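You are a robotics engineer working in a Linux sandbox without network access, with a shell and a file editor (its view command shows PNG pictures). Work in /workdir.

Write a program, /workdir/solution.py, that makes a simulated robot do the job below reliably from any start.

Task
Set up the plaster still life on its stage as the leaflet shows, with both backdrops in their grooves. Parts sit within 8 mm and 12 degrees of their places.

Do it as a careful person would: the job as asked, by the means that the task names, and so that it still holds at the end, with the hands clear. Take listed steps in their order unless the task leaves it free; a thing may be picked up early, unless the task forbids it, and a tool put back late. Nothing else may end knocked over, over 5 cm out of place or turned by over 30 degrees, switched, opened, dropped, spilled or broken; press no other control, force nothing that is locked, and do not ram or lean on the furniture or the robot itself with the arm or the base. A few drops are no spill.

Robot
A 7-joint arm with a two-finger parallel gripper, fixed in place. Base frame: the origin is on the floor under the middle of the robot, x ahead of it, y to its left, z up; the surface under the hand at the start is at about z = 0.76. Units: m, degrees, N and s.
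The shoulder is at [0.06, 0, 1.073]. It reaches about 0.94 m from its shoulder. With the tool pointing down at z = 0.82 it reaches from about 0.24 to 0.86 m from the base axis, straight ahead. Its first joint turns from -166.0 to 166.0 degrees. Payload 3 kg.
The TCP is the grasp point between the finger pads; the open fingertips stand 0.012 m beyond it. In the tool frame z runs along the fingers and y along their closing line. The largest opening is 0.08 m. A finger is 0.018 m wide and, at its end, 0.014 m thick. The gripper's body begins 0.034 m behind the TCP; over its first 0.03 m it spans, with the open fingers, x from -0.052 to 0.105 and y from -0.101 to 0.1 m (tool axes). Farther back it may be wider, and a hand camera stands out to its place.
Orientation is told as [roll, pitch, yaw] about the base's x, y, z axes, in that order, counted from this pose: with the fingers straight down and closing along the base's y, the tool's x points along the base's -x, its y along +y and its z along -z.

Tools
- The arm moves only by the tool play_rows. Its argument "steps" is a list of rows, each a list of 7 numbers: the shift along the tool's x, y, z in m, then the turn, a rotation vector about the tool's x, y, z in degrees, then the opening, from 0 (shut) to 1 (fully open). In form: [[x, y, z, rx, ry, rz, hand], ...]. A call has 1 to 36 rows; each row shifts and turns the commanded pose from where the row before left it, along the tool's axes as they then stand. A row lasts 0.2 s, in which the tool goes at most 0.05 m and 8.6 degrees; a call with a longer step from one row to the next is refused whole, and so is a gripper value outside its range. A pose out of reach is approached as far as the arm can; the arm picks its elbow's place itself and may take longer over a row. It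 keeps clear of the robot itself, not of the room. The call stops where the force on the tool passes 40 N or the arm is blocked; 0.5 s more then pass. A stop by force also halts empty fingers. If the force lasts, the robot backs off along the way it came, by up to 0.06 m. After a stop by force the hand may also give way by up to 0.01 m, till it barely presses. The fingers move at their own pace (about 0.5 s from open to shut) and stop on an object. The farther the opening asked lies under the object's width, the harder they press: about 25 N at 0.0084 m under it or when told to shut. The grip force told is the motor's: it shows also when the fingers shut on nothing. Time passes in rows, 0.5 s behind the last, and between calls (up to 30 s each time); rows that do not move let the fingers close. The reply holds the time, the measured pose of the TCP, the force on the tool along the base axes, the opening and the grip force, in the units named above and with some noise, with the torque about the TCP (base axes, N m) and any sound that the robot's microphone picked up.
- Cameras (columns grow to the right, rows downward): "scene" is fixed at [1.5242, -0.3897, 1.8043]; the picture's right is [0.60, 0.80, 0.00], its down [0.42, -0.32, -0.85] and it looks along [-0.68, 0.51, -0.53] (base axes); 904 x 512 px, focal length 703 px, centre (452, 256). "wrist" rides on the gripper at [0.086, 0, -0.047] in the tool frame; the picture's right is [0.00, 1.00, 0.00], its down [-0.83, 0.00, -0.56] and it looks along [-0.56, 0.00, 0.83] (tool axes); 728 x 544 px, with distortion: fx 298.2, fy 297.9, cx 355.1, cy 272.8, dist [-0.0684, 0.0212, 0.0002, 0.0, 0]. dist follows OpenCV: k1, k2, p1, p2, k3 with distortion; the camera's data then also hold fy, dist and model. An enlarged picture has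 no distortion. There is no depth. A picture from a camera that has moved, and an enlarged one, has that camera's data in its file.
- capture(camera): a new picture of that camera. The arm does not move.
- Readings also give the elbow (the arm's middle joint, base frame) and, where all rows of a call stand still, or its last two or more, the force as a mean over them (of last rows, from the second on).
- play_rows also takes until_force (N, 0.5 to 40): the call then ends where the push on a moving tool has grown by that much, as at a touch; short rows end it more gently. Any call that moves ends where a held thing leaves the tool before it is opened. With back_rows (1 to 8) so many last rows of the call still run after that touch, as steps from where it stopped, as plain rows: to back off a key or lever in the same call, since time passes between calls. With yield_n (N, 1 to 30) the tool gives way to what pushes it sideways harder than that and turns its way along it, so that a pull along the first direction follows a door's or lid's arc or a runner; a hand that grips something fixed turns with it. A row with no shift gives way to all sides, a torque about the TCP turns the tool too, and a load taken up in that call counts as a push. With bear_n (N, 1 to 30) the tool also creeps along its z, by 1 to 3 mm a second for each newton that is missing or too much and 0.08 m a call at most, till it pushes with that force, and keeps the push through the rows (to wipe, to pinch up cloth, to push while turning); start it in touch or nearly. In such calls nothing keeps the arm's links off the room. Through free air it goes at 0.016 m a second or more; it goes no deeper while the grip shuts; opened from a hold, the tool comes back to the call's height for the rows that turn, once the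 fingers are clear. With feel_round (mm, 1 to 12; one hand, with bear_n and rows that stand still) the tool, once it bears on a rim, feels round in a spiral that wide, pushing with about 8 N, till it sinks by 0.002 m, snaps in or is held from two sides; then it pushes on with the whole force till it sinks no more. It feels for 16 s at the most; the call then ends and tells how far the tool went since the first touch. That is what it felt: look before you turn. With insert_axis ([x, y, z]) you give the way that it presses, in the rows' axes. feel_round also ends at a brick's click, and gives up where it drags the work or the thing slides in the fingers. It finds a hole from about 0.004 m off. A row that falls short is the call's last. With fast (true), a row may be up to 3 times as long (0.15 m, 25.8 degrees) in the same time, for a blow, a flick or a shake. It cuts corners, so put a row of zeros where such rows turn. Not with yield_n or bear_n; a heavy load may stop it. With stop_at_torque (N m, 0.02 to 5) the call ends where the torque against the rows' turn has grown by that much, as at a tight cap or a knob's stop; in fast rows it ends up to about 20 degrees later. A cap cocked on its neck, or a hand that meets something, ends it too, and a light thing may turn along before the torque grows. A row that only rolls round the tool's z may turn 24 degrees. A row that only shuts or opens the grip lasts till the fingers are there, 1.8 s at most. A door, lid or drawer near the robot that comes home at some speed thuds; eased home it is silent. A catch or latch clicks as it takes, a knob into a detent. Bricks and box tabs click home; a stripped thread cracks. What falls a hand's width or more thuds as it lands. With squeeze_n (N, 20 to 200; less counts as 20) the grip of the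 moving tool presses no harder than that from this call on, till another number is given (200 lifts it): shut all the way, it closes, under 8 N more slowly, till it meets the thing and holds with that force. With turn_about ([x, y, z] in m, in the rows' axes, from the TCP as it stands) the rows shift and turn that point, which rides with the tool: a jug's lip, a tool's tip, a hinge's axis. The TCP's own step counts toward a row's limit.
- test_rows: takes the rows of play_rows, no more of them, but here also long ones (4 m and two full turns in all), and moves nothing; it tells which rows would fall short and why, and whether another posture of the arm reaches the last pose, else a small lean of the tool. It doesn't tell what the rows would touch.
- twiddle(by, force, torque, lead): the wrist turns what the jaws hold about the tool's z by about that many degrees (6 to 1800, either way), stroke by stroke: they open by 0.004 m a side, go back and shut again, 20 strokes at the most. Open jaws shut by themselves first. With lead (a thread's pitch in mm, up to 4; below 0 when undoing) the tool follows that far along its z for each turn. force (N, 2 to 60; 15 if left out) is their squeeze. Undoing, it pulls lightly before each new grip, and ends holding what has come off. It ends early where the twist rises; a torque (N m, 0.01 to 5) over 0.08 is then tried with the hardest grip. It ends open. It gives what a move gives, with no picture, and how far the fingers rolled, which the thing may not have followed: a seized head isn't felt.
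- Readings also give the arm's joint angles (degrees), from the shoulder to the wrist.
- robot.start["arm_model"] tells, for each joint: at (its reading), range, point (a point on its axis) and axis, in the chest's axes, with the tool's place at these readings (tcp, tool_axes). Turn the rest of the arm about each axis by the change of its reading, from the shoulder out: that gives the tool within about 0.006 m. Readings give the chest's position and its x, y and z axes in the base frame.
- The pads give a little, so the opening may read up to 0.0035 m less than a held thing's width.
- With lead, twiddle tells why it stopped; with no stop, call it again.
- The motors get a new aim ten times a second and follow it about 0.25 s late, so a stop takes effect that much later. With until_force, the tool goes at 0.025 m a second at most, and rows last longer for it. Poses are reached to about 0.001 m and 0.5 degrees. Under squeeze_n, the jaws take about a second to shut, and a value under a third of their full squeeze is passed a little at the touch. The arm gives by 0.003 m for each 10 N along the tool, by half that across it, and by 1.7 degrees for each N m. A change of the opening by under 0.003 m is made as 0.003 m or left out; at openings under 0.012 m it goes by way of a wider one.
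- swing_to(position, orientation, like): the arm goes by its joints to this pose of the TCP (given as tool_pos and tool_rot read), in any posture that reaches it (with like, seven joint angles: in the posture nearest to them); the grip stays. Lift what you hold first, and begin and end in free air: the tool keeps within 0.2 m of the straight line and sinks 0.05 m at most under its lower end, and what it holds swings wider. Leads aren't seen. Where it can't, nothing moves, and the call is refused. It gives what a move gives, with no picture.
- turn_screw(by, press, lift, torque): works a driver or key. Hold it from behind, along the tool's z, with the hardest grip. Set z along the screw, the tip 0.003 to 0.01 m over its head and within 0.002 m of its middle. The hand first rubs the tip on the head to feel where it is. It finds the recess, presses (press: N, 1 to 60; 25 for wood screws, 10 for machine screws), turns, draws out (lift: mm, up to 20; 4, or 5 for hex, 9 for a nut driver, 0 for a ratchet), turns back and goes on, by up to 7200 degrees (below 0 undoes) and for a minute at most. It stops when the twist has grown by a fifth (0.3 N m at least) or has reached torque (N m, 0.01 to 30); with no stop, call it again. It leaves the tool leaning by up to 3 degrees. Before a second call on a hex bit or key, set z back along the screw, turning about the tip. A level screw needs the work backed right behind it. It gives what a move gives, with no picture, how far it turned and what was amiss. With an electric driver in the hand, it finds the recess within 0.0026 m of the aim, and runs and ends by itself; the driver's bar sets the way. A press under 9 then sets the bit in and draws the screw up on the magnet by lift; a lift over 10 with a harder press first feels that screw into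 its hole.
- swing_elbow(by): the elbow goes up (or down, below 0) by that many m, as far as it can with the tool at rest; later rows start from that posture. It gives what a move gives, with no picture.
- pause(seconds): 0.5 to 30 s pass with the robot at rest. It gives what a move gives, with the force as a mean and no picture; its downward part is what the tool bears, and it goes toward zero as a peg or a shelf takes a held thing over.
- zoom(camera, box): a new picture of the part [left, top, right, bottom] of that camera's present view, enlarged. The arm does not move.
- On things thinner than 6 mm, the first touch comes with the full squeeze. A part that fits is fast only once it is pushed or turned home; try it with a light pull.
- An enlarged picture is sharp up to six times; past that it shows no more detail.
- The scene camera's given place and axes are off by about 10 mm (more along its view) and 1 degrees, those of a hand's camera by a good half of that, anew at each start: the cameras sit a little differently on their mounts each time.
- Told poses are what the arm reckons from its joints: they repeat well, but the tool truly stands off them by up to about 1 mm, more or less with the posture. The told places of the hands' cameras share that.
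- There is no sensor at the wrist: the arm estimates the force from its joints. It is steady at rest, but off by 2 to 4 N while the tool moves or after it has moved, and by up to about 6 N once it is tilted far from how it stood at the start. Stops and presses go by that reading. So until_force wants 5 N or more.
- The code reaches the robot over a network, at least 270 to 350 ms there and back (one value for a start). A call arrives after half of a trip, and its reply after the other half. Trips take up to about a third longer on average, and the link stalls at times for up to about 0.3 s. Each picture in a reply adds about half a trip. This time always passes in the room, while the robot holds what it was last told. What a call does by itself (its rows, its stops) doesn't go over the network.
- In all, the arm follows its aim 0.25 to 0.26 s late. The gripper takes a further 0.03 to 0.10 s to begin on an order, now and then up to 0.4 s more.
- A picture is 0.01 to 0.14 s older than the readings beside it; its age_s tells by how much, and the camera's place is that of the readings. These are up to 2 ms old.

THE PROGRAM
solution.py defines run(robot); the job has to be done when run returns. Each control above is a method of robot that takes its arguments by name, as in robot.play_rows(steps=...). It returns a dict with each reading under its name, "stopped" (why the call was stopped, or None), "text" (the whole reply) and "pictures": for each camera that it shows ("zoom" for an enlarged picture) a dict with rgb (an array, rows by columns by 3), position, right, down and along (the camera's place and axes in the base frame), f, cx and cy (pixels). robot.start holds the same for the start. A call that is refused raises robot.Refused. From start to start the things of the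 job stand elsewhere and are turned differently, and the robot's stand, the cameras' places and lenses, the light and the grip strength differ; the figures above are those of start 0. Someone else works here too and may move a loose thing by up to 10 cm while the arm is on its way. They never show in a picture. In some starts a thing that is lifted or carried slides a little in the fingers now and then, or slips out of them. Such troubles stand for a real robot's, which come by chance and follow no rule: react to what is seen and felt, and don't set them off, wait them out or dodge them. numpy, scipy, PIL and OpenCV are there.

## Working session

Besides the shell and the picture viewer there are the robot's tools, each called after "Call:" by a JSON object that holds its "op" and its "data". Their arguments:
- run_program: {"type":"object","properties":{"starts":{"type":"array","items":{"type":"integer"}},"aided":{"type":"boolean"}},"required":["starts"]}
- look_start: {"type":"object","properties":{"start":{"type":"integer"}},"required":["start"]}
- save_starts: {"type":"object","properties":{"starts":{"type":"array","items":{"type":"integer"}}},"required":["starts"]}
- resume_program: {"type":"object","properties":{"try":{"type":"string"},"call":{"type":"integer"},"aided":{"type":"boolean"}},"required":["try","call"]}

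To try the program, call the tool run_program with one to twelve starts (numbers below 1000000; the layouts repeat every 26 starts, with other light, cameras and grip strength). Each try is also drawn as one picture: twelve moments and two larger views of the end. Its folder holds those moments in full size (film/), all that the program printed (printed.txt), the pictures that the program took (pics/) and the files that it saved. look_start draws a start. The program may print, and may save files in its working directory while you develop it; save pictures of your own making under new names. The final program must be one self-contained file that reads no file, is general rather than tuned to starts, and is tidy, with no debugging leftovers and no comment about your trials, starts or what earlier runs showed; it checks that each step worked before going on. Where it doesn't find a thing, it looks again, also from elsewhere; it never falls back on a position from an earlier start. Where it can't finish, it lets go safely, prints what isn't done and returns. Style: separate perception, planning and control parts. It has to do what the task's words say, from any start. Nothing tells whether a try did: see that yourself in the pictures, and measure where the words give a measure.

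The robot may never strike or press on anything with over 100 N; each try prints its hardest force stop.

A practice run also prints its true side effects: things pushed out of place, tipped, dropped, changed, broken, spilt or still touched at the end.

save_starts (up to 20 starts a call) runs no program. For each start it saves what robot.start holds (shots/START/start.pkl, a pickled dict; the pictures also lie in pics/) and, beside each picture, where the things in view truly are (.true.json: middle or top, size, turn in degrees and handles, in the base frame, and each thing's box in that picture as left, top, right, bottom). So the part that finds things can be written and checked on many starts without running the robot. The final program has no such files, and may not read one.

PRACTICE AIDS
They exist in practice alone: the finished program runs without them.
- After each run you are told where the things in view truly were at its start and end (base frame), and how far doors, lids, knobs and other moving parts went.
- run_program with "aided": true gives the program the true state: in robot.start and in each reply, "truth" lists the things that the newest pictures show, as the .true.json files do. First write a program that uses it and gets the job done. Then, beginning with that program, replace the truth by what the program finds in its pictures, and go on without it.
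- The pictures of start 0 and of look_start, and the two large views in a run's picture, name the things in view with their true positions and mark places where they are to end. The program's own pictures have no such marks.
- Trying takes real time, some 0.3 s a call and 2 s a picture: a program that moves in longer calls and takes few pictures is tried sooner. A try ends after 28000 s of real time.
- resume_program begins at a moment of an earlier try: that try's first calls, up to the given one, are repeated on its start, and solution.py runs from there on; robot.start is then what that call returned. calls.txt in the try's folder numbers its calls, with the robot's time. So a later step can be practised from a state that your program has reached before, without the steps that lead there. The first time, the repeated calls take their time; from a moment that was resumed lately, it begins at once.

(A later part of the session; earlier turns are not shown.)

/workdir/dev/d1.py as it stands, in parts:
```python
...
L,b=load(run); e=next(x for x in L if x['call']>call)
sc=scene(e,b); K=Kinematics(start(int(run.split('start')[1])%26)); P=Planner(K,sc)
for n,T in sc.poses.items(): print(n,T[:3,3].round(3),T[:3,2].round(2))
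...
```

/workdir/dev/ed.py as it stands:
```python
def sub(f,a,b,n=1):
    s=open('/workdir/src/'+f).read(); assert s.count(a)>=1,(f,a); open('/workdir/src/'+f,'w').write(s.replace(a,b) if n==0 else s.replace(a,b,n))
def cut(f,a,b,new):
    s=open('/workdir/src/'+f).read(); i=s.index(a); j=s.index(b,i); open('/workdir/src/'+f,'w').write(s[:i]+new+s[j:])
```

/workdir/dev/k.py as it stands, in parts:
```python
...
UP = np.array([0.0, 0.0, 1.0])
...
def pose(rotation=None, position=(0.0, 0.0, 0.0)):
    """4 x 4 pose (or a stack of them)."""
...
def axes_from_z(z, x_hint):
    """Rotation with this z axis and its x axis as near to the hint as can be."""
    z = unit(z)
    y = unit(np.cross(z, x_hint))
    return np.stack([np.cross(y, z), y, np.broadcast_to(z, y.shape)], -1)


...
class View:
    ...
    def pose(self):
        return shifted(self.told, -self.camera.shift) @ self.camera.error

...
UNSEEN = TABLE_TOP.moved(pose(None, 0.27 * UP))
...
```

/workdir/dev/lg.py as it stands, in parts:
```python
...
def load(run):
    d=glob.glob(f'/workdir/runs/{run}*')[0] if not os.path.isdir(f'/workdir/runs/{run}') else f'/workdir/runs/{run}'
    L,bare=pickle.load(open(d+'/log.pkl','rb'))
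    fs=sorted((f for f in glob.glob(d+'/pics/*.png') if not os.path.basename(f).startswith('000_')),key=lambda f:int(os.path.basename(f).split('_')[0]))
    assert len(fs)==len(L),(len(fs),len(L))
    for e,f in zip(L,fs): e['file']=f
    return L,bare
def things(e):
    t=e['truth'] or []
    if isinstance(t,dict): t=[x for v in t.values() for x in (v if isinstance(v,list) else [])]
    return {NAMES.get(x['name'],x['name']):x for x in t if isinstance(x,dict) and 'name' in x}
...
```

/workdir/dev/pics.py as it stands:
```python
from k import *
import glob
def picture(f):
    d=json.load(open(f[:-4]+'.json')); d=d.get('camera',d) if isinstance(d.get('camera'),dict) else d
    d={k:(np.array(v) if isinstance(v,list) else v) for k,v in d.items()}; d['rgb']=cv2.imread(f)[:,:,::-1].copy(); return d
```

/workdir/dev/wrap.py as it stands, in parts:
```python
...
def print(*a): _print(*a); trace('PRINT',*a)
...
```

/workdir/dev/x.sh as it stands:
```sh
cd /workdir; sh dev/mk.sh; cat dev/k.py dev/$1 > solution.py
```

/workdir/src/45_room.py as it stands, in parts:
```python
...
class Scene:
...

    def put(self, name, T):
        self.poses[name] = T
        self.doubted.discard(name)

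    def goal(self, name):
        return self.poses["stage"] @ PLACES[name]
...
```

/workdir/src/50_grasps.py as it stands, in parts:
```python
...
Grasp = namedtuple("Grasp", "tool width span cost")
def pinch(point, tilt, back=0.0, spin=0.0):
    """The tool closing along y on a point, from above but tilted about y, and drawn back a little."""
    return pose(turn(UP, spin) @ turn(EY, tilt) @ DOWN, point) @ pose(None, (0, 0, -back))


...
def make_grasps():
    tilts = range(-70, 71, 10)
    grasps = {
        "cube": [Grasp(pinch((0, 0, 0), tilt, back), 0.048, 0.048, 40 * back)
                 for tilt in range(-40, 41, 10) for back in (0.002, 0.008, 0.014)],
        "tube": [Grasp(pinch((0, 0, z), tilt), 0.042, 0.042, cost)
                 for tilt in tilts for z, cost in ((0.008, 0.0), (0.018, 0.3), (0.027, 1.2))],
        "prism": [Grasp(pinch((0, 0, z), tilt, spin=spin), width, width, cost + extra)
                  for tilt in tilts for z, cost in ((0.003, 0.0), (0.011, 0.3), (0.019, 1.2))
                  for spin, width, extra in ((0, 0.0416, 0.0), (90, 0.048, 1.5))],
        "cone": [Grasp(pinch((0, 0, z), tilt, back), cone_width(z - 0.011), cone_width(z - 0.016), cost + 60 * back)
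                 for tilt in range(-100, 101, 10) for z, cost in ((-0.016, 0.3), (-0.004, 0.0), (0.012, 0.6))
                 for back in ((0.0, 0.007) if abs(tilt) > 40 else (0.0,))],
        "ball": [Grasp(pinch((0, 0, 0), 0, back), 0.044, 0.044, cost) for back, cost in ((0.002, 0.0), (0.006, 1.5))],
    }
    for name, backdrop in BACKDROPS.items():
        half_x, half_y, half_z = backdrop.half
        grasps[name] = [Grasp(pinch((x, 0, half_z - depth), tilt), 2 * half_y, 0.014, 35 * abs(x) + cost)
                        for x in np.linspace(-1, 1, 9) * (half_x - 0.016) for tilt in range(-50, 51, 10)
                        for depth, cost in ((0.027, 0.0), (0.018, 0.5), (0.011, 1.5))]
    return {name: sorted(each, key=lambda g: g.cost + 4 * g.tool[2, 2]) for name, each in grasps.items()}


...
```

```bash
cd /workdir/dev; cat > e2.py <<'EOF'
from ed import *
cut('50_grasps.py','''    tilts = range(-70, 71, 10)''','''        "cone": [Grasp(''','''    slants = [(tilt, back) for tilt in range(-70, 71, 10) for back in ((0.0, 0.005) if abs(tilt) > 30 else (0.0,))]
    grasps = {
        "cube": [Grasp(pinch((0, 0, 0), tilt, back), 0.048, 0.048, 40 * back)
                 for tilt in range(-40, 41, 10) for back in (0.002, 0.008, 0.014)],
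        "tube": [Grasp(pinch((0, 0, z), tilt, back), 0.042, 0.042, cost + 200 * back)
                 for tilt, back in slants for z, cost in ((0.008, 0.0), (0.018, 0.3), (0.027, 1.2))],
        "prism": [Grasp(pinch((0, 0, z), tilt, back, spin), width, width, cost + extra + 200 * back)
                  for tilt, back in slants for z, cost in ((0.003, 0.0), (0.011, 0.3), (0.019, 1.2))
                  for spin, width, extra in ((0, 0.0416, 0.0), (90, 0.048, 1.5))],
''')
sub('45_room.py','''    def put(self, name, T):
        self.poses[name] = T
''','''    def put(self, name, T):
        """Notes a thing's pose. A round part that leans gets a level y axis."""
        leans = name in ("tube", "cone") and abs(T[2, 2]) < 0.99
        self.poses[name] = pose(axes_from_z(T[:3, 2], UP), T[:3, 3]) if leans else T
''')
EOF
python e2.py; sh mk.sh; sed -i 's/^sc=scene(e,b);/sc=scene(e,b); [sc.put(n,T) for n,T in list(sc.poses.items()) if sc.knows(n)];/' d1.py; time python d1.py 016_start1 155 tube | tail -32;  python d1.py 016_start1 218 cone | tail -32
```

```text
leaflet [0.268 0.745 0.76 ] [0. 0. 1.]
board [0.185 0.585 0.776] [0. 0. 1.]
ball [0.252 0.525 0.797] [0. 0. 1.]
prism [0.105 0.546 0.801] [ 0. -0.  1.]
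cone [-0.054  0.526  0.772] [-0.97  0.07 -0.23]
tube [-0.047  0.582  0.78 ] [1.   0.03 0.  ]
wide backdrop [0.536 0.505 0.836] [0. 0. 1.]
narrow backdrop [0.591 0.631 0.836] [0. 0. 1.]
cube [0.555 0.579 0.802] [0. 0. 1.]
room [0.01908624]
(array([[0.18789805, 0.63035199, 0.776     ],
       [0.06808086, 0.63697319, 0.776     ],
       [0.1837598 , 0.55546624, 0.776     ],
       [0.27776094, 0.62538609, 0.776     ]]), array([1.18324339, 1.73324895, 2.61429691, 3.04881668]))
[0.    0.    0.018] gt 40 pick 6.4 t50 | stage - | rest 2.2 t40 | lying 6.3 t49
[0.    0.    0.018] gt 50 pick 5.8 t40 | stage - | rest 3.3 t42 | lying 6.0 t39
[0.    0.    0.027] gt 40 pick 5.0 t50 | stage - | rest 2.2 t40 | lying 6.3 t49
[-0.003  0.     0.022] gt 40 pick 5.3 t50 | stage - | rest 2.2 t40 | lying 4.7 t49
[0.    0.    0.018] gt 60 pick 5.9 t30 | stage - | rest 4.6 t47 | lying 5.5 t29
[0.    0.    0.027] gt 50 pick 4.7 t40 | stage - | rest 2.7 t50 | lying 6.0 t39
[-0.004  0.     0.021] gt 50 pick 4.8 t40 | stage - | rest 3.3 t42 | lying 4.1 t39
[0.    0.    0.018] gt 70 pick 5.2 t20 | stage - | rest 8.4 t57 | lying 4.3 t19
[-0.003  0.     0.031] gt 40 pick 3.8 t50 | stage - | rest 2.2 t40 | lying 4.7 t49
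[0.    0.    0.027] gt 60 pick 4.3 t30 | stage - | rest 4.0 t52 | lying 5.5 t29
[-0.004  0.     0.02 ] gt 60 pick 4.9 t30 | stage - | rest 4.6 t47 | lying 3.4 t29
[-0.004  0.     0.03 ] gt 50 pick 3.2 t40 | stage - | rest 2.7 t50 | lying 4.1 t39
[-0.005  0.     0.01 ] gt 70 pick 5.1 t22 | stage - | rest 8.2 t52 | lying 2.3 t19
[0.    0.    0.027] gt 70 pick 3.9 t20 | stage - | rest 6.4 t51 | lying 4.8 t19
[-0.005  0.     0.02 ] gt 70 pick 4.4 t20 | stage - | rest 7.2 t51 | lying 2.3 t19
[-0.004  0.     0.03 ] gt 60 pick 3.0 t30 | stage - | rest 3.9 t52 | lying 3.4 t29
[-0.005  0.     0.029] gt 70 pick 3.1 t20 | stage - | rest 6.4 t51 | lying 2.8 t19
way True hind cone
stage [0.502 0.571 0.778] [0. 0. 1.]
leaflet [0.268 0.745 0.76 ] [0. 0. 1.]
board [0.184 0.586 0.776] [0. 0. 1.]
ball [0.25  0.525 0.797] [0. 0. 1.]
prism [0.104 0.547 0.801] [ 0. -0.  1.]
cone [-0.054  0.526  0.772] [-0.97  0.07 -0.24]
wide backdrop [0.537 0.504 0.836] [0. 0. 1.]
narrow backdrop [0.592 0.631 0.836] [0. 0. 1.]
cube [0.555 0.578 0.802] [0. 0. 1.]
tube [0.467 0.511 0.812] [0. 0. 1.]
room [0.0199368]
(array([[0.18629749, 0.63078927, 0.776     ],
       [0.06648266, 0.63745309, 0.776     ],
       [0.1821326 , 0.55590501, 0.776     ],
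       [0.27615861, 0.62579142, 0.776     ]]), array([1.18324208, 1.73324895, 2.61097455, 2.94297385]))
[-0.006  0.    -0.   ] gt 60 pick 6.3 t43 | stage - | rest 4.0 t36 | lying -
[-0.006  0.    -0.012] gt 60 pick 5.8 t43 | stage - | rest 4.1 t38 | lying 6.4 t45
[-0.007  0.    -0.002] gt 70 pick 5.2 t33 | stage - | rest 5.2 t48 | lying -
[-0.007  0.    -0.014] gt 70 pick 8.5 t33 | stage - | rest 5.6 t36 | lying 5.5 t35
[-0.007  0.    -0.003] gt 80 pick 7.4 t23 | stage - | rest 6.8 t49 | lying 6.9 t25
[-0.007  0.    -0.015] gt 80 pick 8.9 t23 | stage - | rest 8.9 t47 | lying 4.5 t25
[-0.007  0.    -0.004] gt 90 pick 9.9 t13 | stage - | rest 12.0 t56 | lying 5.7 t15
[-0.007  0.    -0.016] gt 90 pick 8.7 t13 | stage - | rest - | lying 3.6 t15
[ 0.     0.    -0.016] gt 100 pick 12.9 t3 | stage - | rest - | lying -
[ 0.     0.    -0.016] gt 100 pick 16.8 t3 | stage - | rest 16.0 t66 | lying -
[-0.007  0.    -0.005] gt 100 pick 9.9 t3 | stage - | rest - | lying 4.5 t5
[-0.007  0.    -0.017] gt 100 pick 8.1 t3 | stage - | rest - | lying 2.8 t5
[ 0.007  0.    -0.017] gt 100 pick 11.9 t3 | stage - | rest 12.6 t66 | lying 2.8 t5
[-0.007  0.     0.011] gt 100 pick 9.1 t3 | stage - | rest - | lying -
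way True hind prism
real	0m18.852s
user	0m18.533s
sys	0m0.516s
```

```bash
cd /workdir; sh dev/x.sh wrap.py; cp -r src src_016; cat > dev/chk.py <<'EOF'
"""reads the tool's reply (stdin) or the last truth in the logs (args) and measures the end state"""
import re,sys,numpy as np
P={'wide backdrop':(8.1,74.9,.836,0,180),'narrow backdrop':(-108,.9,.836,90,180),'plaster cube':(-48.1,22.9,.802,30,90),'plaster tube':(62.1,28.9,.812,0,0),'plaster cone':(-48.1,22.9,.866,0,0),'plaster ball':(62.1,28.9,.864,0,0),'plaster prism':(12,-44.2,.804,0,60)}
def judge(tag,th):
    if 'still-life stage' not in th: print(tag,'no stage'); return
    c,y=th['still-life stage']; a=np.radians(y); R=np.array([[np.cos(a),-np.sin(a)],[np.sin(a),np.cos(a)]]); out=[]; ok=True
    for n,(px,py,z,yaw,per) in P.items():
        if n not in th: out.append(n+' UNSEEN'); ok=False; continue
        p,t=th[n]; d=np.linalg.norm(np.append(R.T@(p[:2]-c[:2])*1000-[px,py],(p[2]-z)*1000)); e=abs((t-y-yaw+per/2)%per-per/2) if per else 0
        bad=d>8 or e>12 or abs(p[2]-z)>.0025; ok&=not bad; out.append('%s %.1f%s%s'%(n.replace('plaster ','')[:5],d,'/%.0f'%e if per else '',' BAD' if bad else ''))
    print(tag,'OK ' if ok else 'FAIL',' | '.join(out))
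if len(sys.argv)>1:
    import glob,pickle,os
    for pat in sys.argv[1:]:
      for d in sorted(glob.glob(f'/workdir/runs/{pat}*')):
        L,_=pickle.load(open(d+'/log.pkl','rb')); th={}
        for e in L:
            t=e['truth'] or []
            if isinstance(t,dict): t=[x for v in t.values() for x in (v if isinstance(v,list) else [])]
            for x in t:
                if isinstance(x,dict) and 'centre' in x: th[x['name']]=(np.array(x['centre']),x.get('yaw',x.get('turn',0)))
        judge(os.path.basename(d),th)
else:
    for line in sys.stdin:
        m=re.match(r'\s*(\d+)',line)
        th={n.strip():(np.array(eval(c)),float(y)) for n,c,y in re.findall(r'([a-z\- ]+) middle (\[[^\]]*\]), turned (-?[\d.]+)',line)}
        if th: judge(m.group(1) if m else '',th)
EOF
cd dev; python - <<'EOF'
from lg import *
L,b=load('016_start1'); print(things(L[-1])['cube'])
EOF
python chk.py 016
```

```text
{'name': 'plaster cube', 'centre': [0.555, 0.578, 0.802], 'size': [0.048, 0.048, 0.048], 'yaw': 154.0, 'tilt': 0, 'foot_top_z': [0.778, 0.826]}
016_start1 OK  wide  3.7/0 | narro 2.1/0 | cube 0.3/0 | tube 1.4 | cone 0.3 | ball 1.4 | prism 1.3/0
016_start14 OK  wide  0.3/0 | narro 3.3/0 | cube 2.5/0 | tube 0.5 | cone 3.4 | ball 0.5 | prism 1.8/0
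016_start3 OK  wide  0.3/0 | narro 3.1/0 | cube 0.7/1 | tube 0.6 | cone 1.8 | ball 0.6 | prism 1.5/0
016_start4 OK  wide  4.5/0 | narro 1.7/0 | cube 1.0/1 | tube 1.3 | cone 1.0 | ball 1.3 | prism 1.6/0
```

Call:
{"op": "run_program", "data": {"starts": [2,5,6,7,8,9,11,13,18,19,21,23], "aided": true}}

```text
start 2: the program ran to its end; ended at 683 s after 263 calls; force stops 0; side effects: none; picture: runs/017_start2/film.png
truly, at the start (base frame, m): still-life stage middle [0.44, 0.637, 0.769], turned -89.0 degrees; wide backdrop middle [-0.057, 0.733, 0.834], turned -4.0 degrees; narrow backdrop middle [0.063, 0.688, 0.834], turned -4.0 degrees; plaster cube middle [-0.013, 0.533, 0.792], turned -103.0 degrees; plaster tube middle [0.128, 0.736, 0.81], turned 69.0 degrees; plaster cone middle [-0.049, 0.67, 0.816], turned 169.0 degrees; plaster ball middle [0.1, 0.599, 0.795], turned -4.0 degrees; plaster prism middle [-0.156, 0.67, 0.802], turned 96.0 degrees; cast board middle [-0.017, 0.654, 0.768], turned -4.0 degrees
truly, at the end (base frame, m): still-life stage middle [0.422, 0.632, 0.769], turned -89.0 degrees; wide backdrop middle [0.5, 0.625, 0.836], turned -89.0 degrees; narrow backdrop middle [0.421, 0.736, 0.836], turned -179.0 degrees; plaster cube middle [0.444, 0.68, 0.802], turned 31.0 degrees; plaster tube middle [0.451, 0.571, 0.812], turned 36.0 degrees; plaster cone middle [0.445, 0.68, 0.866], turned 137.0 degrees; plaster ball middle [0.451, 0.571, 0.864], turned -43.0 degrees; plaster prism middle [0.378, 0.619, 0.804], turned 91.0 degrees
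truly, parts that move: plain ear cup turns from 0 (shut) to 95 (open) degrees: 0 at the start, 0 to 0 on the way, 0 at the end; sharpener crank turns from 0 (shut) to 360 (open) degrees: 0 at the start, 0 to 0 on the way, 0 at the end; eraser case lid turns from 0 (shut) to 120 (open) degrees: -0 at the start, -0 to -0 on the way, -0 at the end; keyed ear cup turns from 0 (shut) to 95 (open) degrees: 0 at the start, 0 to 0 on the way, 0 at the end; headphones power key slides from 0 (shut) to 1 (open) mm: -0 at the start, -0 to -0 on the way, -0 at the end
Setback: the arm was stopped: stopped in row 8: the held thing left the tool; the commanded pose is now the measured one.
The still life is set up.

start 5: the program ran to its end; ended at 741 s after 285 calls; force stops 0; side effects: none; picture: runs/017_start5/film.png
truly, at the start (base frame, m): still-life stage middle [0.577, 0.605, 0.769], turned 175.0 degrees; wide backdrop middle [0.175, 0.681, 0.834], turned 0.0 degrees; narrow backdrop middle [0.298, 0.643, 0.834], turned 0.0 degrees; plaster cube middle [0.18, 0.553, 0.8], turned 0.0 degrees; plaster tube middle [0.072, 0.627, 0.81], turned 86.0 degrees; plaster cone middle [0.087, 0.553, 0.816], turned -33.0 degrees; plaster ball middle [0.325, 0.545, 0.798], turned -92.0 degrees; plaster prism middle [0.25, 0.532, 0.802], turned -119.0 degrees; cast board middle [0.22, 0.605, 0.768], turned 0.0 degrees
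truly, at the end (base frame, m): still-life stage middle [0.552, 0.571, 0.769], turned 174.0 degrees; wide backdrop middle [0.536, 0.495, 0.836], turned -6.0 degrees; narrow backdrop middle [0.663, 0.559, 0.836], turned -96.0 degrees; plaster cube middle [0.596, 0.545, 0.802], turned -156.0 degrees; plaster tube middle [0.487, 0.549, 0.812], turned -73.0 degrees; plaster cone middle [0.597, 0.545, 0.866], turned -74.0 degrees; plaster ball middle [0.487, 0.549, 0.864], turned -178.0 degrees; plaster prism middle [0.545, 0.618, 0.804], turned 114.0 degrees; cast board middle [0.22, 0.605, 0.768], turned 0.0 degrees; still-life leaflet middle [0.318, 0.84, 0.893], turned 0.0 degrees
truly, parts that move: sharpener crank turns from 0 (shut) to 360 (open) degrees: 0 at the start, 0 to 0 on the way, 0 at the end; eraser case lid turns from 0 (shut) to 120 (open) degrees: -0 at the start, -0 to -0 on the way, -0 at the end; plain ear cup turns from 0 (shut) to 95 (open) degrees: 0 at the start, 0 to 0 on the way, 0 at the end; keyed ear cup turns from 0 (shut) to 95 (open) degrees: 0 at the start, 0 to 0 on the way, 0 at the end
Setback: the tube is not where it was.
The still life is set up.

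start 6: the program ran to its end; ended at 699 s after 275 calls; force stops 0; side effects: none; picture: runs/017_start6/film.png
truly, at the start (base frame, m): still-life stage middle [0.636, 0.064, 0.769], turned -129.0 degrees; wide backdrop middle [0.446, 0.404, 0.834], turned -46.0 degrees; narrow backdrop middle [0.505, 0.29, 0.834], turned -46.0 degrees; plaster cube middle [0.4, 0.328, 0.8], turned -128.0 degrees; plaster tube middle [0.349, 0.412, 0.81], turned -46.0 degrees; plaster cone middle [0.287, 0.379, 0.816], turned 71.0 degrees; plaster ball middle [0.45, 0.256, 0.798], turned 123.0 degrees; plaster prism middle [0.334, 0.191, 0.781], turned 135.0 degrees
truly, at the end (base frame, m): still-life stage middle [0.636, 0.064, 0.769], turned -129.0 degrees; wide backdrop middle [0.685, 0.013, 0.836], turned 51.0 degrees; narrow backdrop middle [0.702, 0.145, 0.836], turned -39.0 degrees; plaster cube middle [0.684, 0.087, 0.802], turned 170.0 degrees; plaster tube middle [0.619, -0.003, 0.812], turned -45.0 degrees; plaster cone middle [0.684, 0.086, 0.866], turned 17.0 degrees; plaster ball middle [0.619, -0.003, 0.864], turned 94.0 degrees; plaster prism middle [0.593, 0.083, 0.804], turned 171.0 degrees; still-life leaflet middle [0.642, 0.405, 0.893], turned -45.0 degrees; eraser case lid middle [0.896, 0.303, 0.787], turned to -0.0 degrees (shut 0.0, open 120.0); eraser case middle [0.898, 0.304, 0.773], turned -45.0 degrees; folding headphones middle [1.029, 0.058, 0.784], turned -45.0 degrees; plain ear cup middle [1.012, 0.021, 0.801], turned to 0.0 degrees (shut 0.0, open 95.0)
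truly, parts that move: sharpener crank turns from 0 (shut) to 360 (open) degrees: 0 at the start, 0 to 0 on the way, 0 at the end; plain ear cup turns from 0 (shut) to 95 (open) degrees: 0 at the start, 0 to 0 on the way, 0 at the end; keyed ear cup turns from 0 (shut) to 95 (open) degrees: 0 at the start, 0 to 0 on the way, 0 at the end; eraser case lid turns from 0 (shut) to 120 (open) degrees: -0 at the start, -0 to -0 on the way, -0 at the end
The still life is set up.

start 7: the program ran to its end; ended at 711 s after 276 calls; force stops 0; side effects: none; picture: runs/017_start7/film.png
truly, at the start (base frame, m): still-life stage middle [0.54, 0.624, 0.769], turned 9.0 degrees; wide backdrop middle [0.124, 0.689, 0.834], turned -4.0 degrees; narrow backdrop middle [0.244, 0.642, 0.834], turned -4.0 degrees; plaster cube middle [0.059, 0.631, 0.8], turned 113.0 degrees; plaster tube middle [0.312, 0.724, 0.796], turned 68.0 degrees; plaster cone middle [0.008, 0.494, 0.806], turned 100.0 degrees; plaster ball middle [0.274, 0.54, 0.798], turned -91.0 degrees; plaster prism middle [0.193, 0.528, 0.802], turned 60.0 degrees; cast board middle [0.163, 0.609, 0.768], turned -4.0 degrees
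truly, at the end (base frame, m): still-life stage middle [0.54, 0.624, 0.769], turned 9.0 degrees; wide backdrop middle [0.536, 0.695, 0.836], turned 9.0 degrees; narrow backdrop middle [0.436, 0.609, 0.836], turned -81.0 degrees; plaster cube middle [0.49, 0.64, 0.802], turned 129.0 degrees; plaster tube middle [0.597, 0.663, 0.812], turned 44.0 degrees; plaster cone middle [0.49, 0.64, 0.866], turned -129.0 degrees; plaster ball middle [0.597, 0.663, 0.864], turned 172.0 degrees; plaster prism middle [0.559, 0.582, 0.804], turned -171.0 degrees
truly, parts that move: eraser case lid turns from 0 (shut) to 120 (open) degrees: -0 at the start, -0 to -0 on the way, -0 at the end; sharpener crank turns from 0 (shut) to 360 (open) degrees: 0 at the start, 0 to 0 on the way, 0 at the end; plain ear cup turns from 0 (shut) to 95 (open) degrees: 0 at the start, 0 to 0 on the way, 0 at the end; keyed ear cup turns from 0 (shut) to 95 (open) degrees: 0 at the start, 0 to 0 on the way, 0 at the end; headphones power key slides from 0 (shut) to 1 (open) mm: -0 at the start, -0 to -0 on the way, -0 at the end
The still life is set up.

start 8: the program ran to its end; ended at 625 s after 251 calls; force stops 0; side effects: none; picture: runs/017_start8/film.png
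truly, at the start (base frame, m): still-life stage middle [0.711, 0.096, 0.769], turned -51.0 degrees; wide backdrop middle [0.452, 0.48, 0.834], turned -45.0 degrees; narrow backdrop middle [0.512, 0.365, 0.834], turned -45.0 degrees; plaster cube middle [0.408, 0.332, 0.8], turned 116.0 degrees; plaster tube middle [0.385, 0.459, 0.81], turned 152.0 degrees; plaster cone middle [0.26, 0.386, 0.805], turned -167.0 degrees; plaster ball middle [0.489, 0.266, 0.798], turned 150.0 degrees; plaster prism middle [0.434, 0.168, 0.781], turned 136.0 degrees
truly, at the end (base frame, m): still-life stage middle [0.711, 0.096, 0.769], turned -51.0 degrees; wide backdrop middle [0.776, 0.139, 0.836], turned -51.0 degrees; narrow backdrop middle [0.641, 0.183, 0.836], turned -141.0 degrees; plaster cube middle [0.699, 0.148, 0.802], turned 69.0 degrees; plaster tube middle [0.772, 0.066, 0.812], turned 74.0 degrees; plaster cone middle [0.697, 0.149, 0.866], turned 141.0 degrees; plaster ball middle [0.772, 0.066, 0.864], turned 110.0 degrees; plaster prism middle [0.684, 0.058, 0.804], turned 130.0 degrees
truly, parts that move: plain ear cup turns from 0 (shut) to 95 (open) degrees: 0 at the start, 0 to 0 on the way, 0 at the end; sharpener crank turns from 0 (shut) to 360 (open) degrees: 0 at the start, 0 to 0 on the way, 0 at the end; eraser case lid turns from 0 (shut) to 120 (open) degrees: -0 at the start, -0 to -0 on the way, -0 at the end; keyed ear cup turns from 0 (shut) to 95 (open) degrees: 0 at the start, 0 to 0 on the way, 0 at the end; headphones power key slides from 0 (shut) to 1 (open) mm: -0 at the start, -0 to -0 on the way, -0 at the end
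The still life is set up.

start 9: the program ran to its end; ended at 692 s after 269 calls; force stops 0; side effects: none; picture: runs/017_start9/film.png
truly, at the start (base frame, m): still-life stage middle [0.702, 0.054, 0.769], turned -29.0 degrees; wide backdrop middle [0.525, 0.387, 0.834], turned -48.0 degrees; narrow backdrop middle [0.579, 0.27, 0.834], turned -48.0 degrees; plaster cube middle [0.486, 0.346, 0.8], turned 33.0 degrees; plaster tube middle [0.37, 0.495, 0.78], turned 42.0 degrees; plaster cone middle [0.315, 0.318, 0.805], turned 138.0 degrees; plaster ball middle [0.408, 0.264, 0.798], turned 175.0 degrees; plaster prism middle [0.497, 0.245, 0.802], turned -48.0 degrees; cast board middle [0.499, 0.303, 0.768], turned -48.0 degrees
truly, at the end (base frame, m): still-life stage middle [0.699, 0.054, 0.769], turned -30.0 degrees; wide backdrop middle [0.741, 0.114, 0.836], turned -30.0 degrees; narrow backdrop middle [0.605, 0.107, 0.836], turned -120.0 degrees; plaster cube middle [0.667, 0.096, 0.802], turned 0.0 degrees; plaster tube middle [0.765, 0.046, 0.812], turned 6.0 degrees; plaster cone middle [0.667, 0.097, 0.866], turned -157.0 degrees; plaster ball middle [0.765, 0.046, 0.864], turned -140.0 degrees; plaster prism middle [0.687, 0.007, 0.804], turned 31.0 degrees; plain ear cup middle [1.083, 0.02, 0.801], turned to 0.0 degrees (shut 0.0, open 95.0); folding headphones middle [1.1, 0.057, 0.784], turned -45.0 degrees; eraser case lid middle [0.967, 0.302, 0.787], turned to -0.0 degrees (shut 0.0, open 120.0); still-life leaflet middle [0.713, 0.404, 0.893], turned -45.0 degrees; eraser case middle [0.969, 0.304, 0.773], turned -45.0 degrees; keyed ear cup middle [1.133, 0.101, 0.8], turned to 0.0 degrees (shut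 0.0, open 95.0)
truly, parts that move: sharpener crank turns from 0 (shut) to 360 (open) degrees: 0 at the start, 0 to 0 on the way, 0 at the end; eraser case lid turns from 0 (shut) to 120 (open) degrees: -0 at the start, -0 to -0 on the way, -0 at the end; plain ear cup turns from 0 (shut) to 95 (open) degrees: 0 at the start, 0 to 0 on the way, 0 at the end; keyed ear cup turns from 0 (shut) to 95 (open) degrees: 0 at the start, 0 to 0 on the way, 0 at the end
Setback: the cube is not where it was.
The still life is set up.

start 11: the program ran to its end; ended at 668 s after 266 calls; force stops 0; side effects: none; picture: runs/017_start11/film.png
truly, at the start (base frame, m): still-life stage middle [0.655, 0.095, 0.769], turned 118.0 degrees; wide backdrop middle [0.429, 0.464, 0.834], turned -45.0 degrees; narrow backdrop middle [0.489, 0.35, 0.834], turned -45.0 degrees; plaster cube middle [0.269, 0.547, 0.784], turned -33.0 degrees; plaster tube middle [0.561, 0.341, 0.81], turned 120.0 degrees; plaster cone middle [0.315, 0.398, 0.816], turned 133.0 degrees; plaster ball middle [0.533, 0.191, 0.782], turned -100.0 degrees; plaster prism middle [0.378, 0.28, 0.802], turned 37.0 degrees; cast board middle [0.407, 0.378, 0.768], turned -45.0 degrees; still-life leaflet middle [0.642, 0.475, 0.893], turned -45.0 degrees
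truly, at the end (base frame, m): still-life stage middle [0.655, 0.095, 0.769], turned 118.0 degrees; wide backdrop middle [0.583, 0.067, 0.836], turned -62.0 degrees; narrow backdrop middle [0.707, -0.003, 0.836], turned -152.0 degrees; plaster cube middle [0.66, 0.042, 0.802], turned 52.0 degrees; plaster tube middle [0.601, 0.136, 0.812], turned 168.0 degrees; plaster cone middle [0.66, 0.042, 0.866], turned 74.0 degrees; plaster ball middle [0.601, 0.136, 0.864], turned 165.0 degrees; plaster prism middle [0.689, 0.127, 0.804], turned -2.0 degrees; folding headphones middle [1.029, 0.128, 0.784], turned -45.0 degrees; still-life leaflet middle [0.642, 0.475, 0.893], turned -45.0 degrees; eraser case lid middle [0.896, 0.373, 0.787], turned to -0.0 degrees (shut 0.0, open 120.0)
truly, parts that move: sharpener crank turns from 0 (shut) to 360 (open) degrees: 0 at the start, 0 to 0 on the way, 0 at the end; plain ear cup turns from 0 (shut) to 95 (open) degrees: 0 at the start, 0 to 0 on the way, 0 at the end; eraser case lid turns from 0 (shut) to 120 (open) degrees: -0 at the start, -0 to -0 on the way, -0 at the end; keyed ear cup turns from 0 (shut) to 95 (open) degrees: 0 at the start, 0 to 0 on the way, 0 at the end
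Setback: the prism is not where it was.
The still life is set up.

start 13: the program ran to its end; ended at 1242 s after 448 calls; force stops 0; side effects: none; picture: runs/017_start13/film.png
truly, at the start (base frame, m): still-life stage middle [0.554, 0.593, 0.769], turned -7.0 degrees; wide backdrop middle [0.175, 0.677, 0.834], turned 1.0 degrees; narrow backdrop middle [0.299, 0.64, 0.834], turned 1.0 degrees; plaster cube middle [0.307, 0.57, 0.8], turned 169.0 degrees; plaster tube middle [0.117, 0.635, 0.81], turned -169.0 degrees; plaster cone middle [0.099, 0.568, 0.816], turned -30.0 degrees; plaster ball middle [0.378, 0.538, 0.798], turned -176.0 degrees; plaster prism middle [0.338, 0.693, 0.802], turned 148.0 degrees
truly, at the end (base frame, m): still-life stage middle [0.555, 0.593, 0.769], turned -7.0 degrees; wide backdrop middle [0.571, 0.666, 0.836], turned -7.0 degrees; narrow backdrop middle [0.295, 0.615, 0.814], turned -101.0 degrees; plaster cube middle [0.307, 0.57, 0.8], turned 169.0 degrees; plaster tube middle [0.117, 0.635, 0.81], turned -169.0 degrees; plaster cone middle [0.099, 0.568, 0.816], turned -30.0 degrees; plaster ball middle [0.378, 0.538, 0.798], turned -176.0 degrees; plaster prism middle [0.329, 0.72, 0.789], turned 147.0 degrees; cast board middle [0.221, 0.601, 0.768], turned 1.0 degrees; still-life leaflet middle [0.318, 0.84, 0.893], turned 0.0 degrees
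truly, parts that move: sharpener crank turns from 0 (shut) to 360 (open) degrees: 0 at the start, 0 to 0 on the way, 0 at the end; eraser case lid turns from 0 (shut) to 120 (open) degrees: -0 at the start, -0 to -0 on the way, -0 at the end; plain ear cup turns from 0 (shut) to 95 (open) degrees: 0 at the start, 0 to 0 on the way, 0 at the end; keyed ear cup turns from 0 (shut) to 95 (open) degrees: 0 at the start, 0 to 0 on the way, 0 at the end
Setback: the narrow backdrop could not be made out.
Setback: the narrow backdrop did not go into its groove.
Setback: the narrow backdrop did not go into its groove.
Setback: there is no way to move the narrow backdrop.
Setback: there is no way to move the narrow backdrop.
Setback: there is no way to move the narrow backdrop.
Setback: there is no way to move the narrow backdrop.
Setback: there is no way to move the narrow backdrop.
Setback: there is no way to move the narrow backdrop.
Setback: there is no way to move the narrow backdrop.
Not done: narrow backdrop, cube, tube, cone, ball, prism.

start 18: the program ran to its end; ended at 712 s after 270 calls; force stops 0; side effects: none; picture: runs/017_start18/film.png
truly, at the start (base frame, m): still-life stage middle [0.48, 0.685, 0.769], turned -167.0 degrees; wide backdrop middle [0.082, 0.764, 0.834], turned 6.0 degrees; narrow backdrop middle [0.208, 0.739, 0.834], turned 6.0 degrees; plaster cube middle [0.141, 0.638, 0.8], turned 105.0 degrees; plaster tube middle [0.035, 0.687, 0.81], turned -1.0 degrees; plaster cone middle [0.021, 0.597, 0.816], turned -84.0 degrees; plaster ball middle [0.29, 0.681, 0.798], turned -173.0 degrees; plaster prism middle [0.101, 0.707, 0.802], turned 24.0 degrees; cast board middle [0.134, 0.693, 0.768], turned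 6.0 degrees
truly, at the end (base frame, m): still-life stage middle [0.466, 0.657, 0.769], turned -167.0 degrees; wide backdrop middle [0.475, 0.585, 0.836], turned 13.0 degrees; narrow backdrop middle [0.575, 0.682, 0.836], turned 103.0 degrees; plaster cube middle [0.517, 0.648, 0.802], turned 43.0 degrees; plaster tube middle [0.411, 0.616, 0.812], turned 31.0 degrees; plaster cone middle [0.518, 0.65, 0.866], turned -131.0 degrees; plaster ball middle [0.411, 0.616, 0.864], turned -130.0 degrees; plaster prism middle [0.443, 0.698, 0.804], turned 13.0 degrees; cast board middle [0.134, 0.693, 0.768], turned 6.0 degrees; still-life leaflet middle [0.218, 0.94, 0.893], turned 0.0 degrees
truly, parts that move: sharpener crank turns from 0 (shut) to 360 (open) degrees: 0 at the start, 0 to 0 on the way, 0 at the end; eraser case lid turns from 0 (shut) to 120 (open) degrees: -0 at the start, -0 to -0 on the way, -0 at the end; plain ear cup turns from 0 (shut) to 95 (open) degrees: 0 at the start, 0 to 0 on the way, 0 at the end; keyed ear cup turns from 0 (shut) to 95 (open) degrees: 0 at the start, 0 to 0 on the way, 0 at the end
The still life is set up.

start 19: the program ran to its end; ended at 1069 s after 413 calls; force stops 0; side effects: none; picture: runs/017_start19/film.png
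truly, at the start (base frame, m): still-life stage middle [0.653, 0.541, 0.769], turned 14.0 degrees; wide backdrop middle [0.219, 0.644, 0.834], turned 2.0 degrees; narrow backdrop middle [0.343, 0.609, 0.834], turned 2.0 degrees; plaster cube middle [0.227, 0.579, 0.8], turned -102.0 degrees; plaster tube middle [0.148, 0.578, 0.81], turned 2.0 degrees; plaster cone middle [0.207, 0.4, 0.771], turned 12.0 degrees; plaster ball middle [0.134, 0.402, 0.782], turned 8.0 degrees; plaster prism middle [0.302, 0.487, 0.802], turned 20.0 degrees; cast board middle [0.266, 0.569, 0.768], turned 2.0 degrees
truly, at the end (base frame, m): still-life stage middle [0.657, 0.505, 0.769], turned 15.0 degrees; wide backdrop middle [0.645, 0.578, 0.836], turned 15.0 degrees; narrow backdrop middle [0.549, 0.476, 0.836], turned -75.0 degrees; plaster cube middle [0.606, 0.515, 0.802], turned -136.0 degrees; plaster tube middle [0.711, 0.549, 0.812], turned -109.0 degrees; plaster cone middle [0.606, 0.514, 0.866], turned 136.0 degrees; plaster ball middle [0.711, 0.549, 0.864], turned 29.0 degrees; plaster prism middle [0.681, 0.465, 0.804], turned -165.0 degrees
truly, parts that move: plain ear cup turns from 0 (shut) to 95 (open) degrees: 0 at the start, 0 to 0 on the way, 0 at the end; sharpener crank turns from 0 (shut) to 360 (open) degrees: 0 at the start, 0 to 0 on the way, 0 at the end; eraser case lid turns from 0 (shut) to 120 (open) degrees: -0 at the start, -0 to -0 on the way, -0 at the end; keyed ear cup turns from 0 (shut) to 95 (open) degrees: 0 at the start, 0 to 0 on the way, 0 at the end; headphones power key slides from 0 (shut) to 1 (open) mm: -0 at the start, -0 to -0 on the way, -0 at the end
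Setback: the arm was stopped: stopped in row 12: the held thing left the tool; the commanded pose is now the measured one.
Setback: the prism is not where it was.
Setback: the tube could not be made out.
The still life is set up.

start 21: the program ran to its end; ended at 661 s after 251 calls; force stops 0; side effects: none; picture: runs/017_start21/film.png
truly, at the start (base frame, m): still-life stage middle [0.556, 0.54, 0.769], turned -92.0 degrees; wide backdrop middle [0.144, 0.639, 0.834], turned -2.0 degrees; narrow backdrop middle [0.266, 0.597, 0.834], turned -2.0 degrees; plaster cube middle [-0.006, 0.479, 0.791], turned 104.0 degrees; plaster tube middle [0.213, 0.481, 0.81], turned -128.0 degrees; plaster cone middle [0.135, 0.583, 0.816], turned -107.0 degrees; plaster ball middle [0.304, 0.644, 0.798], turned -55.0 degrees; plaster prism middle [0.335, 0.435, 0.793], turned -90.0 degrees; cast board middle [0.187, 0.561, 0.768], turned -2.0 degrees
truly, at the end (base frame, m): still-life stage middle [0.556, 0.54, 0.769], turned -92.0 degrees; wide backdrop middle [0.627, 0.529, 0.836], turned -92.0 degrees; narrow backdrop middle [0.561, 0.652, 0.836], turned 178.0 degrees; plaster cube middle [0.58, 0.588, 0.802], turned -63.0 degrees; plaster tube middle [0.584, 0.476, 0.812], turned 8.0 degrees; plaster cone middle [0.58, 0.588, 0.866], turned -152.0 degrees; plaster ball middle [0.584, 0.476, 0.864], turned 3.0 degrees; plaster prism middle [0.511, 0.531, 0.804], turned 27.0 degrees
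truly, parts that move: sharpener crank turns from 0 (shut) to 360 (open) degrees: 0 at the start, 0 to 0 on the way, 0 at the end; plain ear cup turns from 0 (shut) to 95 (open) degrees: 0 at the start, 0 to 0 on the way, 0 at the end; eraser case lid turns from 0 (shut) to 120 (open) degrees: -0 at the start, -0 to -0 on the way, -0 at the end; keyed ear cup turns from 0 (shut) to 95 (open) degrees: 0 at the start, 0 to 0 on the way, 0 at the end; headphones power key slides from 0 (shut) to 1 (open) mm: -0 at the start, -0 to -0 on the way, -0 at the end
The still life is set up.

start 23: the program ran to its end; ended at 746 s after 304 calls; force stops 0; side effects: none; picture: runs/017_start23/film.png
truly, at the start (base frame, m): still-life stage middle [0.626, 0.086, 0.769], turned 137.0 degrees; wide backdrop middle [0.47, 0.44, 0.834], turned -45.0 degrees; narrow backdrop middle [0.53, 0.326, 0.834], turned -45.0 degrees; plaster cube middle [0.344, 0.252, 0.784], turned 133.0 degrees; plaster tube middle [0.301, 0.52, 0.78], turned 45.0 degrees; plaster cone middle [0.276, 0.293, 0.771], turned -41.0 degrees; plaster ball middle [0.511, 0.223, 0.798], turned 152.0 degrees; plaster prism middle [0.391, 0.424, 0.802], turned 31.0 degrees; cast board middle [0.447, 0.355, 0.768], turned -45.0 degrees
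truly, at the end (base frame, m): still-life stage middle [0.626, 0.086, 0.769], turned 137.0 degrees; wide backdrop middle [0.566, 0.035, 0.836], turned -43.0 degrees; narrow backdrop middle [0.704, 0.011, 0.836], turned -133.0 degrees; plaster cube middle [0.645, 0.037, 0.802], turned 166.0 degrees; plaster tube middle [0.561, 0.108, 0.812], turned 161.0 degrees; plaster cone middle [0.646, 0.037, 0.866], turned 153.0 degrees; plaster ball middle [0.561, 0.108, 0.864], turned -141.0 degrees; plaster prism middle [0.649, 0.127, 0.804], turned 16.0 degrees
truly, parts that move: sharpener crank turns from 0 (shut) to 360 (open) degrees: 0 at the start, 0 to 0 on the way, 0 at the end; eraser case lid turns from 0 (shut) to 120 (open) degrees: -0 at the start, -0 to -0 on the way, -0 at the end; plain ear cup turns from 0 (shut) to 95 (open) degrees: 0 at the start, 0 to 0 on the way, 0 at the end; keyed ear cup turns from 0 (shut) to 95 (open) degrees: 0 at the start, 0 to 0 on the way, 0 at the end
Setback: the arm was stopped: stopped in row 7: the held thing left the tool; the commanded pose is now the measured one.
Setback: the arm was stopped: stopped in row 6: the held thing left the tool; the commanded pose is now the measured one.
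Setback: the arm was stopped: stopped in row 8: the held thing left the tool; the commanded pose is now the measured one.
The still life is set up.
```

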